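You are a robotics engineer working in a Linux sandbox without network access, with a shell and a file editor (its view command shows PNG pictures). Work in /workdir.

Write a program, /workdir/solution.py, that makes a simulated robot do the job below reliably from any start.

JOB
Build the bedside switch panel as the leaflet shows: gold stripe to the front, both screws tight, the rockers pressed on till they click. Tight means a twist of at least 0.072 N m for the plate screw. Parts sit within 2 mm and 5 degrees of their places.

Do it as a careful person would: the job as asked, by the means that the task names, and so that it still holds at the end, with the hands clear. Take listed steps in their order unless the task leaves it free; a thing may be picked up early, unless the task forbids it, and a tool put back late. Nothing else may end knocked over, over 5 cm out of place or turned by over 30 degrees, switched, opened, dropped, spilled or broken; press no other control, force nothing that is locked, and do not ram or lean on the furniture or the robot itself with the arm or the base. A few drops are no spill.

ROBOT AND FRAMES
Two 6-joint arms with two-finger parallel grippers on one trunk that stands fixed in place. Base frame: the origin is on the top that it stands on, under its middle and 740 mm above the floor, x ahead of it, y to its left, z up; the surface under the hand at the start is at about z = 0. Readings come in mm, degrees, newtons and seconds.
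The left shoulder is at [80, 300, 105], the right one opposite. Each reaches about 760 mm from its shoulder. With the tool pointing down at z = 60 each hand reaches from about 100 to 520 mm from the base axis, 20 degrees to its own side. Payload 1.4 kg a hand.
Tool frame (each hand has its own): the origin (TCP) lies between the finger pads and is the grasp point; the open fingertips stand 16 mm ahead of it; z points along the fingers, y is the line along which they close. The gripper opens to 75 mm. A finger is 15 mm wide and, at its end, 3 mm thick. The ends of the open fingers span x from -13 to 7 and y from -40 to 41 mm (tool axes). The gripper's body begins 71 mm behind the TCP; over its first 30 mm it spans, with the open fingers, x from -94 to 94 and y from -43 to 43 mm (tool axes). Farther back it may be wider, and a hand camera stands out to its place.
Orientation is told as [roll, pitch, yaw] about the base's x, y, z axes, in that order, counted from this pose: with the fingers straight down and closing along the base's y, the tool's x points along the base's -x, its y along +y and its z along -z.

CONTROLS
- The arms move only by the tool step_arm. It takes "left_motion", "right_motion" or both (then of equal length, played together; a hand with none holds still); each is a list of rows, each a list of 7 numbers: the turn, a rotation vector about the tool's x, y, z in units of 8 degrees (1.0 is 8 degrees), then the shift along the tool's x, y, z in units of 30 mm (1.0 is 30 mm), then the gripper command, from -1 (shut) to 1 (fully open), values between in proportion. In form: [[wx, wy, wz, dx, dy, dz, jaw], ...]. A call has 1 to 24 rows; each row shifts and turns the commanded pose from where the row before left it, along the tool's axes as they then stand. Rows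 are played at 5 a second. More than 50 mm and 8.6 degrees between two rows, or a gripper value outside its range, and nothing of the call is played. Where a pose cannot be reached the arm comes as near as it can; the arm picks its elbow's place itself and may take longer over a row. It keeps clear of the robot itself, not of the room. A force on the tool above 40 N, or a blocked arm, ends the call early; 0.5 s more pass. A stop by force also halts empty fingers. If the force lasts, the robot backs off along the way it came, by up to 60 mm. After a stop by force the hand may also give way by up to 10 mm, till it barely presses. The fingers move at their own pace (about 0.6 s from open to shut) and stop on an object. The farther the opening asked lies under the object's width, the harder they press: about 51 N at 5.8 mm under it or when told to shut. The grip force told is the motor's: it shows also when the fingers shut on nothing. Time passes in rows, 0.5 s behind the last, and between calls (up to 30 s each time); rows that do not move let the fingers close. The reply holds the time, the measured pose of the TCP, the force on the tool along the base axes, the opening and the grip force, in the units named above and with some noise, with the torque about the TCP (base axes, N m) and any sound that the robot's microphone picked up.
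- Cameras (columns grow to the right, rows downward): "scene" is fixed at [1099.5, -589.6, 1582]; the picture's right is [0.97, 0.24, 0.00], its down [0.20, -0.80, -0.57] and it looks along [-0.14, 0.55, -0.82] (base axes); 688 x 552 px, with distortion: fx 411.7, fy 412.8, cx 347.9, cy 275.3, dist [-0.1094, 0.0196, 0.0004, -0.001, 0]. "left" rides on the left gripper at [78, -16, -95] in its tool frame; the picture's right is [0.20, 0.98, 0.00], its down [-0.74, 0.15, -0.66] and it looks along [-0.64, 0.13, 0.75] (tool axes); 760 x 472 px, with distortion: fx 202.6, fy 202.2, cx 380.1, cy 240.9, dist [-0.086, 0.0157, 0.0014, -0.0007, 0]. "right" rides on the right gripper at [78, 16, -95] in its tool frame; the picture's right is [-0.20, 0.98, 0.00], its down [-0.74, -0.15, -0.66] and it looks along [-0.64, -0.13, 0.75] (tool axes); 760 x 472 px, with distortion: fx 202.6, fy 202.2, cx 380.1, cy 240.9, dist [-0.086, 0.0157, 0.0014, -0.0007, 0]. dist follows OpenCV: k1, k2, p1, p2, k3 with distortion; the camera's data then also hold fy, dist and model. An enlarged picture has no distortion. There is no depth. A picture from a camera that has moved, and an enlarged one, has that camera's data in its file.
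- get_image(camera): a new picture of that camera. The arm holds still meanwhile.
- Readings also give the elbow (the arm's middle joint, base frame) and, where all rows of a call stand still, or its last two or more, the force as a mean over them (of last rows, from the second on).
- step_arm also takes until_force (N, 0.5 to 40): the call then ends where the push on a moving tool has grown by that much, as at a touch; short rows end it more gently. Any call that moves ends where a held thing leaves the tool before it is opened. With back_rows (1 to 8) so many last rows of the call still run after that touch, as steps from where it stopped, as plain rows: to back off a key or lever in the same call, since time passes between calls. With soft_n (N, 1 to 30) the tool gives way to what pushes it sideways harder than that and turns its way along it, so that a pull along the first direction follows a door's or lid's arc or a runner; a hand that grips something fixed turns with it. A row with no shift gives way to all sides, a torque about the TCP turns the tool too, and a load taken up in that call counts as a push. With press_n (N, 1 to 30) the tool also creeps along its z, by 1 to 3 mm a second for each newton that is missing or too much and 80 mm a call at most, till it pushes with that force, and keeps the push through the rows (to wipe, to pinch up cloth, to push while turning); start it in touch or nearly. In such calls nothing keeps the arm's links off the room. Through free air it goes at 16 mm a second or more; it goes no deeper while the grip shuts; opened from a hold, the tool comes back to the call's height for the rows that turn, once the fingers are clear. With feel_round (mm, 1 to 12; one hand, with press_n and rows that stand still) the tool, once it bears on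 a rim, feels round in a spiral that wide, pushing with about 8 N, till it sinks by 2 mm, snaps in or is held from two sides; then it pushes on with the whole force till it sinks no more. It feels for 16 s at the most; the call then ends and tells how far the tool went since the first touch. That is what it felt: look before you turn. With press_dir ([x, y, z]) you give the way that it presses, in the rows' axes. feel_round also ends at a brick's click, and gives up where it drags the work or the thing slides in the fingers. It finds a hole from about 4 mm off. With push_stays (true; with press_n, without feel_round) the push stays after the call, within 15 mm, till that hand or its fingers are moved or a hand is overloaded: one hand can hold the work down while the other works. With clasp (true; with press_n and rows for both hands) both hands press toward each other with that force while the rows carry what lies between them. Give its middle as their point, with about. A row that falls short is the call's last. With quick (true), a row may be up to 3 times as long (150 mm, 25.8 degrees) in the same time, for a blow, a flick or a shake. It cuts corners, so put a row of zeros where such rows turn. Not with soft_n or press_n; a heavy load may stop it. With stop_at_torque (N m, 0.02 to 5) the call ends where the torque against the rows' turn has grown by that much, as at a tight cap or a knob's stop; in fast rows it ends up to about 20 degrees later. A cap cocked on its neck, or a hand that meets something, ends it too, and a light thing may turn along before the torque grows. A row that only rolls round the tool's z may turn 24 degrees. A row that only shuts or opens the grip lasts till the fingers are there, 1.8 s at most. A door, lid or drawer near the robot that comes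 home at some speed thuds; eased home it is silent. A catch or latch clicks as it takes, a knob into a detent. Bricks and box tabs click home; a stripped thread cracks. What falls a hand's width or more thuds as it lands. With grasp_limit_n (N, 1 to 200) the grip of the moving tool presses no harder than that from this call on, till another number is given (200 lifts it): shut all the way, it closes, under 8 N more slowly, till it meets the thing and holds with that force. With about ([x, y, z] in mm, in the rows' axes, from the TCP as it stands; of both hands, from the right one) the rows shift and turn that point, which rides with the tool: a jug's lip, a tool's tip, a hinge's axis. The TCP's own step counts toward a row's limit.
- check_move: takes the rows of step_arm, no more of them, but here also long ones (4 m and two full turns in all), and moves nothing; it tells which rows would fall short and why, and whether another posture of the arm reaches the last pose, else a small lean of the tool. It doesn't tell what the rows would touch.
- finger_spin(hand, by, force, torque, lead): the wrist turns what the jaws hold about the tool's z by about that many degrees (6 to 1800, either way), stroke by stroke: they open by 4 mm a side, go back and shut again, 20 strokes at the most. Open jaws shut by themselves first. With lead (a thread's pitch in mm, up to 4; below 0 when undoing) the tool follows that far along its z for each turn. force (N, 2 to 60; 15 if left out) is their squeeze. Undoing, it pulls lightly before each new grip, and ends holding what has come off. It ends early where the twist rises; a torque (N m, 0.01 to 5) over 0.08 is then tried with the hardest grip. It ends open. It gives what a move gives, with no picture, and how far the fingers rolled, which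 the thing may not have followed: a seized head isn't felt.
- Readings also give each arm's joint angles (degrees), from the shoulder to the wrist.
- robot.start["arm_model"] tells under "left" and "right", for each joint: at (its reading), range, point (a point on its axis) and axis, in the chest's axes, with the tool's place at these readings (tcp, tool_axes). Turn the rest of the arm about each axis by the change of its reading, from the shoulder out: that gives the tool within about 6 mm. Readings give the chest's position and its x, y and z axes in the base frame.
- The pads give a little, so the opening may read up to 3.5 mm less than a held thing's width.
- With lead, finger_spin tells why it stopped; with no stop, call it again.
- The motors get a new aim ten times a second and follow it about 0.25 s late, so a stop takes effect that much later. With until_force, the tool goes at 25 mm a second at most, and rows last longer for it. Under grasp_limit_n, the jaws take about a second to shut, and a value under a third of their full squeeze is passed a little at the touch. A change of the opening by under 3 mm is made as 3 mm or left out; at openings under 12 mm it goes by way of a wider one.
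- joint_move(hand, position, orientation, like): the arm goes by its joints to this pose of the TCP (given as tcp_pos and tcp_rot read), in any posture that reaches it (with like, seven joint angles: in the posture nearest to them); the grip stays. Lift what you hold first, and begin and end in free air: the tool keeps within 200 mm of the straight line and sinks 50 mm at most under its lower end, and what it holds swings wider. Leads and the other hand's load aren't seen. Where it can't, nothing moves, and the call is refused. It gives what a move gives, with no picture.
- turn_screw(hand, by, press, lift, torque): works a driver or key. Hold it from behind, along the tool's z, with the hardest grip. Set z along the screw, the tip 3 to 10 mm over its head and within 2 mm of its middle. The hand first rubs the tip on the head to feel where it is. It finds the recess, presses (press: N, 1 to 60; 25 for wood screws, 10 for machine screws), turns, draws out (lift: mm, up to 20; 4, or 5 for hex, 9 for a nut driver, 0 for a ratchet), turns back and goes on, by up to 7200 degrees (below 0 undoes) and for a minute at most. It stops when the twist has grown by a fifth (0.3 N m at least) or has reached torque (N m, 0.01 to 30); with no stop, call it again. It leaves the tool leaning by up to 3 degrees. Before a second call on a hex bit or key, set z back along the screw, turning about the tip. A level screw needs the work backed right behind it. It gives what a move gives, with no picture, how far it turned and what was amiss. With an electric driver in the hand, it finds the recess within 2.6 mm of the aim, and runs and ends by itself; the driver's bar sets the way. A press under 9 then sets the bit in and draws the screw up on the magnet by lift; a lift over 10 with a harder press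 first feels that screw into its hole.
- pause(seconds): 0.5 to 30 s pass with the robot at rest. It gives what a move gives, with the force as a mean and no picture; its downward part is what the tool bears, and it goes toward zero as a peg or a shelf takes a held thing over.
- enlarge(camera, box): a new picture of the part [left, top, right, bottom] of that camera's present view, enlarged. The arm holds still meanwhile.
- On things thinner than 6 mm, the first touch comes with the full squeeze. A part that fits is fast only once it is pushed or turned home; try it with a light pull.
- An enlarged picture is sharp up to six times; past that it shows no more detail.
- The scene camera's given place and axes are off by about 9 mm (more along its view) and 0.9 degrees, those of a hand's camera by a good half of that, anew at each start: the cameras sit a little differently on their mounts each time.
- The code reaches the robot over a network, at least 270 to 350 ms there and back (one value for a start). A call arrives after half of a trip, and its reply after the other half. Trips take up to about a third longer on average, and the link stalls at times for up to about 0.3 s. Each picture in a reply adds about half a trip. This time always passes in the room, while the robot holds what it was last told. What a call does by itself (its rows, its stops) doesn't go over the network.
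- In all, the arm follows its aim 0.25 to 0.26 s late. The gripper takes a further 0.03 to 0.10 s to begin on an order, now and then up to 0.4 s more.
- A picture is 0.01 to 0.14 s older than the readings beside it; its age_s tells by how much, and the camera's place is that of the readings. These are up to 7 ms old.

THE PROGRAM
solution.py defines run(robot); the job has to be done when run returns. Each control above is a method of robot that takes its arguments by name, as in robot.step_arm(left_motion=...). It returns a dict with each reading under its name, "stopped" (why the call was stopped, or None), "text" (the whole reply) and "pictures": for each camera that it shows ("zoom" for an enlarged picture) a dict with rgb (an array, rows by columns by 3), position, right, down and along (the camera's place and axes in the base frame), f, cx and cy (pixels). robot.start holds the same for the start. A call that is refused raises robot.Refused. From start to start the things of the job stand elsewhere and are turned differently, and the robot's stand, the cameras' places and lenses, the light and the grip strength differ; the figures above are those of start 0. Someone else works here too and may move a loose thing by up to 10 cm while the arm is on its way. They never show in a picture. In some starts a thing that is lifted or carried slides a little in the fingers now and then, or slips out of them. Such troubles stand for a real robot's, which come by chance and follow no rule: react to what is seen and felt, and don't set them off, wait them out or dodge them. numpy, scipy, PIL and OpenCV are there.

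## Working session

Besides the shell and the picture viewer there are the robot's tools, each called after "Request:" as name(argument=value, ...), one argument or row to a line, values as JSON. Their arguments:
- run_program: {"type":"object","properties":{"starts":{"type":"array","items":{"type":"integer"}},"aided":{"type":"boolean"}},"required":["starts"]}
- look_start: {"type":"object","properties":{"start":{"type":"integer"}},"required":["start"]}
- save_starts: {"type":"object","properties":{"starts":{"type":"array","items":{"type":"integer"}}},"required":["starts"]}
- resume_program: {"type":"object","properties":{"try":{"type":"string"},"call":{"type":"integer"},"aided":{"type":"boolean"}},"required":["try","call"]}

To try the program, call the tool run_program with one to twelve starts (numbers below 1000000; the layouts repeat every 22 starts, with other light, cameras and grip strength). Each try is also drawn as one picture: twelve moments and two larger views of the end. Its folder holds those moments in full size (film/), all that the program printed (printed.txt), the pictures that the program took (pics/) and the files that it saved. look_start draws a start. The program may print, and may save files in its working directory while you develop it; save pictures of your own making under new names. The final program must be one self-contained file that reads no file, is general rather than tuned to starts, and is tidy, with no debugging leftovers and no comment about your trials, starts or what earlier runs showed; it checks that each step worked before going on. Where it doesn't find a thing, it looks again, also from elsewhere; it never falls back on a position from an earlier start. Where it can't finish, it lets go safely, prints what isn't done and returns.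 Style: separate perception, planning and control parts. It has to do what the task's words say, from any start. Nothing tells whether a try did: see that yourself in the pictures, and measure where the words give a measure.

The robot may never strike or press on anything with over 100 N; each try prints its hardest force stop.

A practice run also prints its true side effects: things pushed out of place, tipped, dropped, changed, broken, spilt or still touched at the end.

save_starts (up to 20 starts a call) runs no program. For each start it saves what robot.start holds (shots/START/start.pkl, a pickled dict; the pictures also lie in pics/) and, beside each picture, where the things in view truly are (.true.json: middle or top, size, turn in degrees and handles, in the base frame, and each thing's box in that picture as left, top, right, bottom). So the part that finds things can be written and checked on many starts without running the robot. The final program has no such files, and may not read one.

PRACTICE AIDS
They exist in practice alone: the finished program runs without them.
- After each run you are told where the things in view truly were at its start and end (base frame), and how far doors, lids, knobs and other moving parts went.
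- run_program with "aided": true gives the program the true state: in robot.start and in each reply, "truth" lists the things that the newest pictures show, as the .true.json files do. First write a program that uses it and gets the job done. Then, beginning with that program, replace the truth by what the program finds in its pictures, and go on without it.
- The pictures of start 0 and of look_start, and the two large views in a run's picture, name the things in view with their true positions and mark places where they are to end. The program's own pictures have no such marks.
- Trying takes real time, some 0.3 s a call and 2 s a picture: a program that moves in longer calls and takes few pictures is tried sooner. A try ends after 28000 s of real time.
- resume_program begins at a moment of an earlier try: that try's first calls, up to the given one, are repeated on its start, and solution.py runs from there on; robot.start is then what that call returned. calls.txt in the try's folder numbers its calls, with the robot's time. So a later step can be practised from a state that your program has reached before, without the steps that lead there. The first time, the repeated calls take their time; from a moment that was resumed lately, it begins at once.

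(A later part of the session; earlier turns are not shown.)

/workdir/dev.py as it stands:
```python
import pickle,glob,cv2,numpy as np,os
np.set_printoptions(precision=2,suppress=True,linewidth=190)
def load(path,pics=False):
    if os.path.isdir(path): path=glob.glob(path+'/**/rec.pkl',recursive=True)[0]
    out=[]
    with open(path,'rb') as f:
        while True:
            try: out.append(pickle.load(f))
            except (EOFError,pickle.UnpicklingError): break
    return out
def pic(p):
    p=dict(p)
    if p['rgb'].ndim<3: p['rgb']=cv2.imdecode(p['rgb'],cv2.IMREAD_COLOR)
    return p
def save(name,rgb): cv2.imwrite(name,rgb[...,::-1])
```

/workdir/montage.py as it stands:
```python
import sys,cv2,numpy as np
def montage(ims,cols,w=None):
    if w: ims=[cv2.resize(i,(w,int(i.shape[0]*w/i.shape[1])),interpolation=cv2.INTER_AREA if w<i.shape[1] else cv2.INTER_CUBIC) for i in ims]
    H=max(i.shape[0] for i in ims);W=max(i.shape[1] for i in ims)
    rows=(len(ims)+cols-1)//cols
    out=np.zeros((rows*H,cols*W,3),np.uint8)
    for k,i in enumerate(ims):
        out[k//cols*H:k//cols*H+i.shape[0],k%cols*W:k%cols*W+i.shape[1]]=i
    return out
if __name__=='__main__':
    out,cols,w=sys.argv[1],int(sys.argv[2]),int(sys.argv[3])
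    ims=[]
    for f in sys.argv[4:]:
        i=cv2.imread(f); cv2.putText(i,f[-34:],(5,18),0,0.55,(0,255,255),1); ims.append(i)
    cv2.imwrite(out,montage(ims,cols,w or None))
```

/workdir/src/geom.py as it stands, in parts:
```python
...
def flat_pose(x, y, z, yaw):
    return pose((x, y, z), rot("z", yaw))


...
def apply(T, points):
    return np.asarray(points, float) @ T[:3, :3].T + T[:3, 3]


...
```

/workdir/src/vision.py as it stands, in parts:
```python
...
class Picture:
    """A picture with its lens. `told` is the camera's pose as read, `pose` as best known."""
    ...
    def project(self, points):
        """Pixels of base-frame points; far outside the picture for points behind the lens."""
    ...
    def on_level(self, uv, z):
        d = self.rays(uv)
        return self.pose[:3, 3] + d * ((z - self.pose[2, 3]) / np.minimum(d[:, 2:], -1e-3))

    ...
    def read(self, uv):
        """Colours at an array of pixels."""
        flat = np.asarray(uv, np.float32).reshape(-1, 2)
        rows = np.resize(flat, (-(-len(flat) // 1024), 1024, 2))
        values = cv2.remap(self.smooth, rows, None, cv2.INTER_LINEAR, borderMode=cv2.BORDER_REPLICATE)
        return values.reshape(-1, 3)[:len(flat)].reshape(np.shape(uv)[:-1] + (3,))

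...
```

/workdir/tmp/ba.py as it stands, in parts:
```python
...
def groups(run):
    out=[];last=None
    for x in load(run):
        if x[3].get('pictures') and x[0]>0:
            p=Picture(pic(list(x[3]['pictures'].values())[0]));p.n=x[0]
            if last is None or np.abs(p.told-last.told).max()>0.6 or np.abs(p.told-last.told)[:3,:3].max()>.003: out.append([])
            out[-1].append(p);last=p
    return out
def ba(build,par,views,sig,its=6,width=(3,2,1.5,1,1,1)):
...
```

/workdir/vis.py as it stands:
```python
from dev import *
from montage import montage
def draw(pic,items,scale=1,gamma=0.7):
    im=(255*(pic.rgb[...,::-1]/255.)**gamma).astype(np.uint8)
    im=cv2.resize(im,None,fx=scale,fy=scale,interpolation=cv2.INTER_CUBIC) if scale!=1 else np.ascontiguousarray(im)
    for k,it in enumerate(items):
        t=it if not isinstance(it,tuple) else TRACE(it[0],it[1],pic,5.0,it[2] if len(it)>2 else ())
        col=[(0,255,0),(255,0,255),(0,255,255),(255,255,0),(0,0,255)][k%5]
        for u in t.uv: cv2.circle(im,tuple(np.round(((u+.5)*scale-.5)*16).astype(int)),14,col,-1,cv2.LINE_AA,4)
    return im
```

View /workdir/tmp/m1.png

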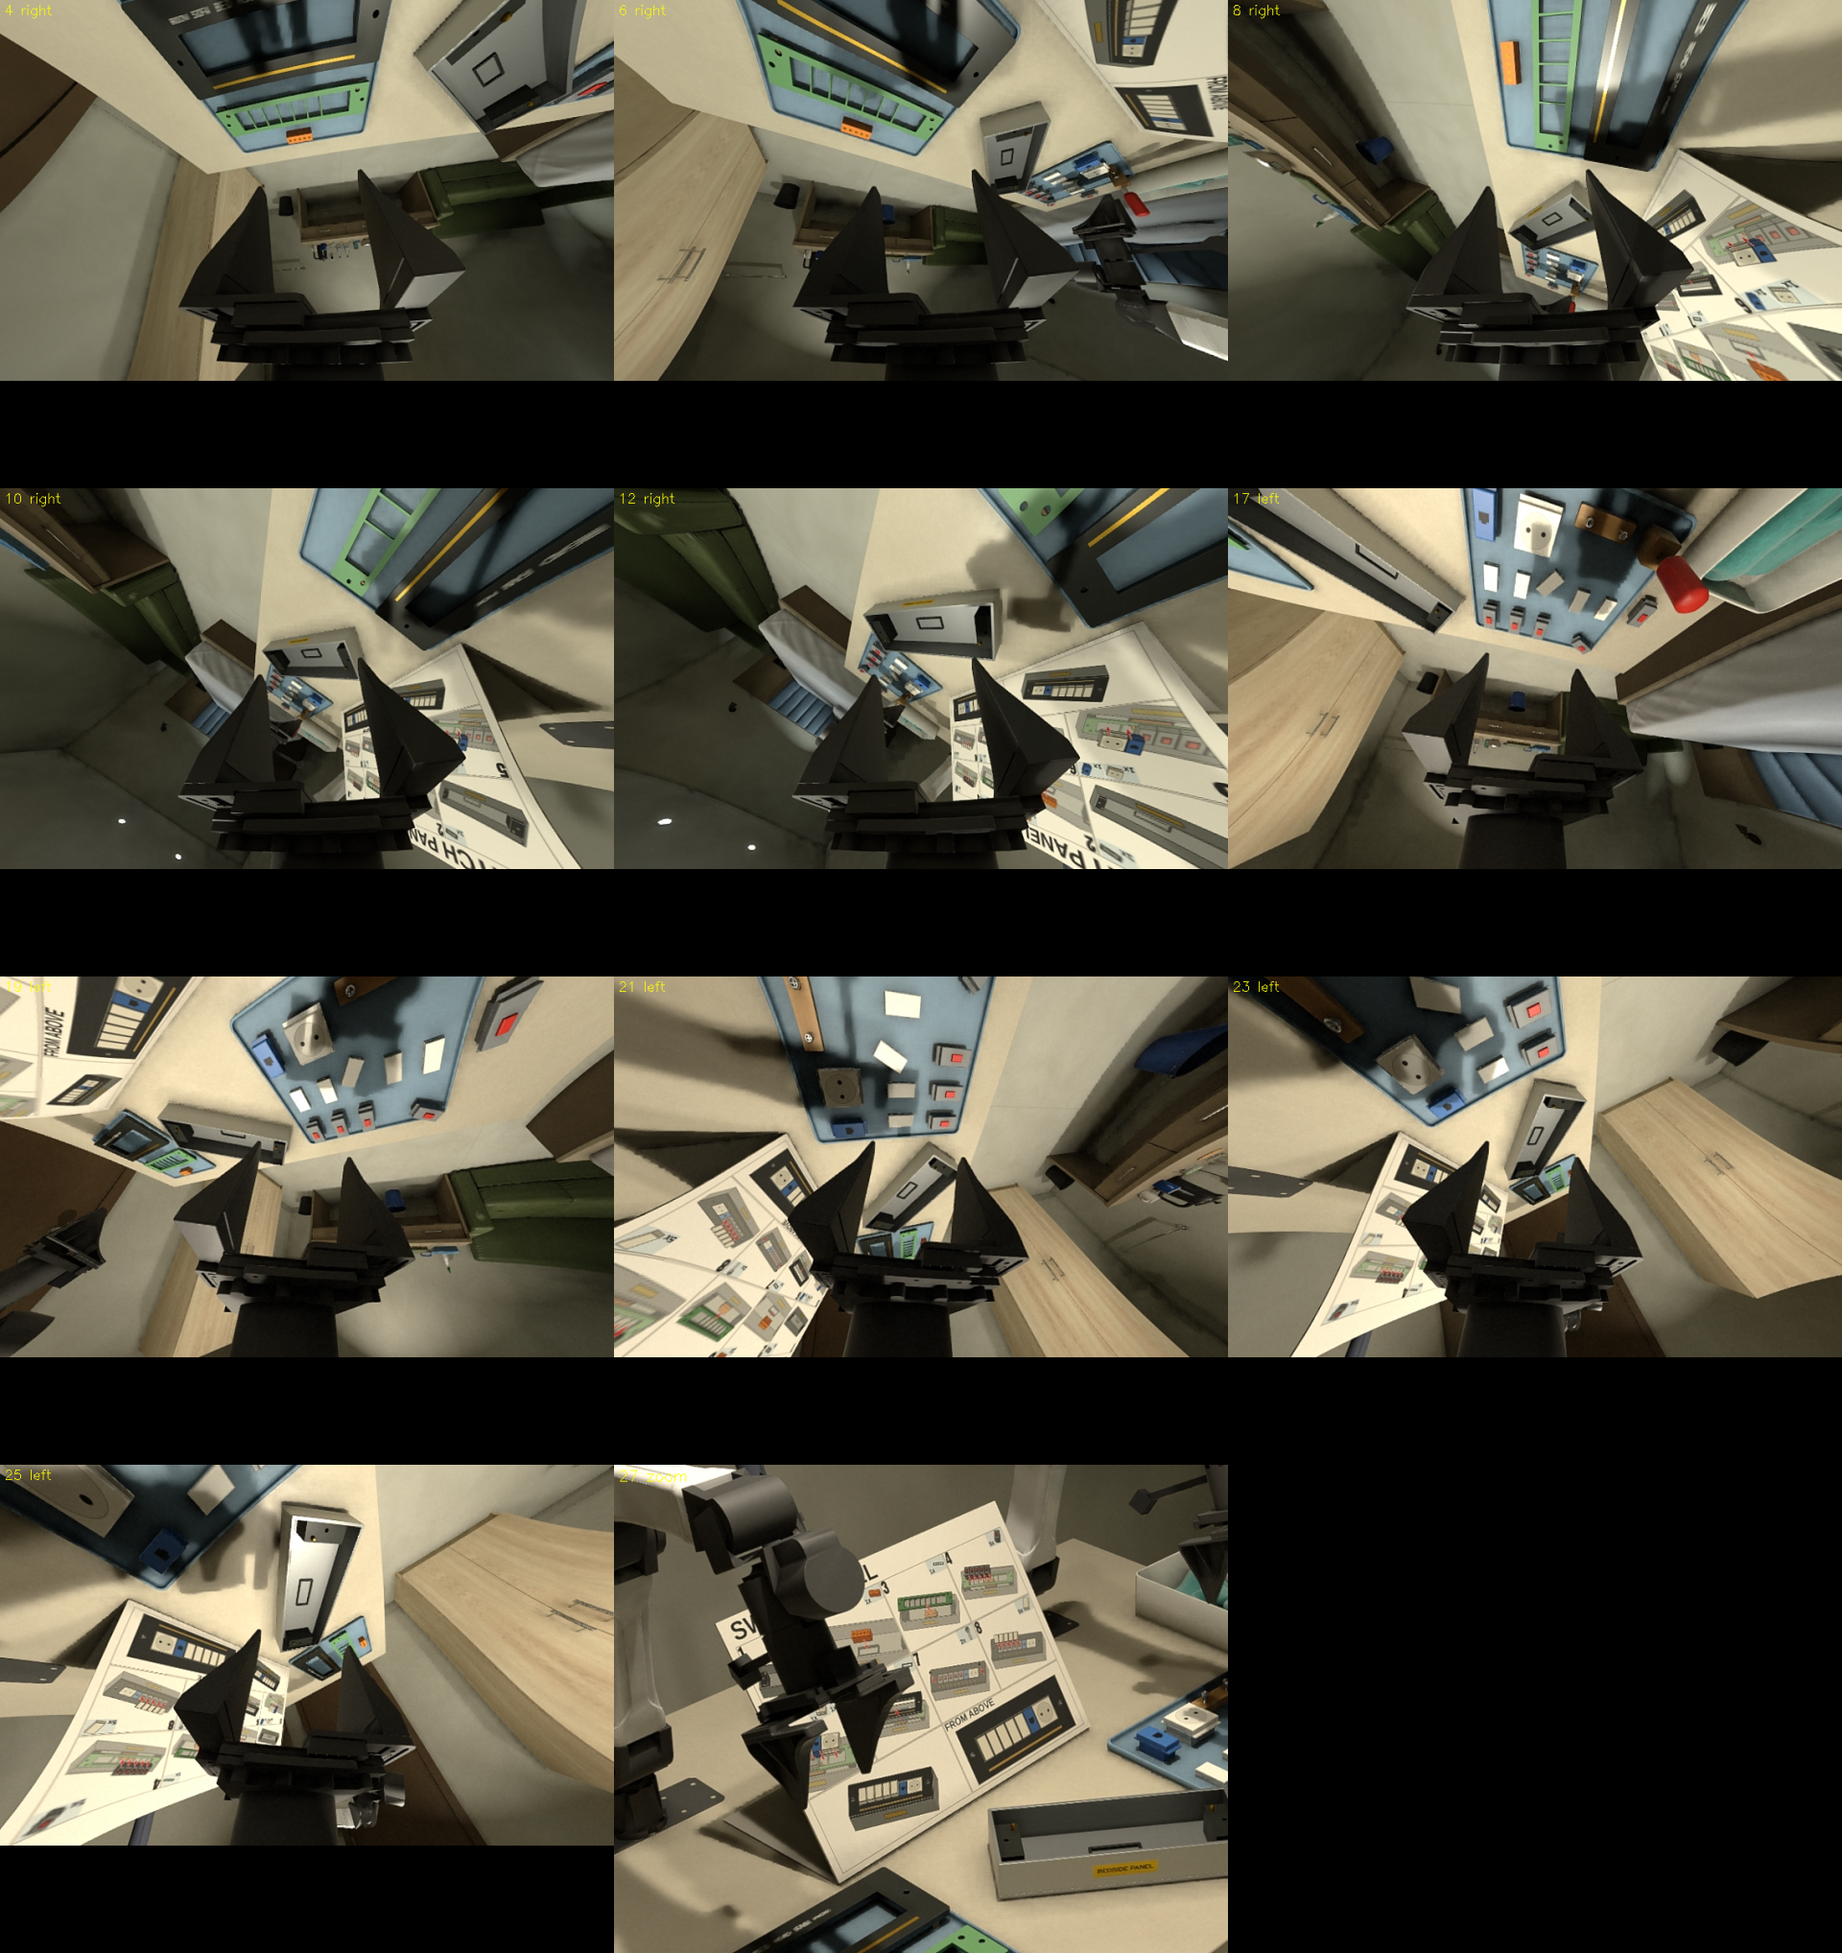

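```bash
cd /workdir && cat > tmp/l1.py <<'E'
exec(open('tmp/ba.py').read())
L={x[0]:x for x in load('runs/009_start1') if x[3].get('pictures')}
def P(n): return Picture(pic(list(L[n][3]['pictures'].values())[0]))
p=P(27);k=p.size[0]/625
uv=(np.array([(855,1915),(1110,1758),(1014,1528),(729,1654)],float)-(625,1491))*k
def cs(v):
    x,y,yaw,w,h,lean=v
    return apply(flat_pose(x,y,0,yaw),[(0,-w/2,0),(0,w/2,0),(-h*np.cos(np.radians(lean)),w/2,h*np.sin(np.radians(lean))),(-h*np.cos(np.radians(lean)),-w/2,h*np.sin(np.radians(lean)))])
r=least_squares(lambda v:(p.project(cs(v))-uv).ravel(),[300,0,0,420,300,60]);print(r.x,r.fun,cs(r.x))
print(p.on_level((np.array([(1008,1843),(1016,1897),(737,1852)])-(625,1491))*k,47), apply(flat_pose(504,17,0,52),[(-134.5,52.5,47),(-134.5,-52.5,47)]))
E
./py tmp/l1.py; ./py - <<'E'
from dev import *
from montage import montage
ims=[]
for s in range(10):
    x=[x for x in load(f'runs/009_start{s}') if x[1]=='enlarge'][0]
    i=pic(x[3]['pictures']['zoom'])['rgb'][...,::-1].copy();cv2.putText(i,str(s),(5,18),0,0.6,(0,255,255),1);ims.append(i)
cv2.imwrite('tmp/m1.png',montage(ims,4,480))
E
```

```text
[260.62   3.92   3.57 429.92 306.07  60.74] [-0.56  1.01  0.43 -1.04 -0.51  1.07  0.62 -1.03] [[ 274.   -210.62    0.  ]
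 [ 247.24  218.47    0.  ]
 [  97.95  209.16  267.03]
 [ 124.71 -219.93  267.03]]
[[ 346.2   -49.62   47.  ]
 [ 425.78 -113.64   47.  ]
 [ 141.34 -259.88   47.  ]] [[ 379.82  -56.67   47.  ]
 [ 462.56 -121.31   47.  ]]
```

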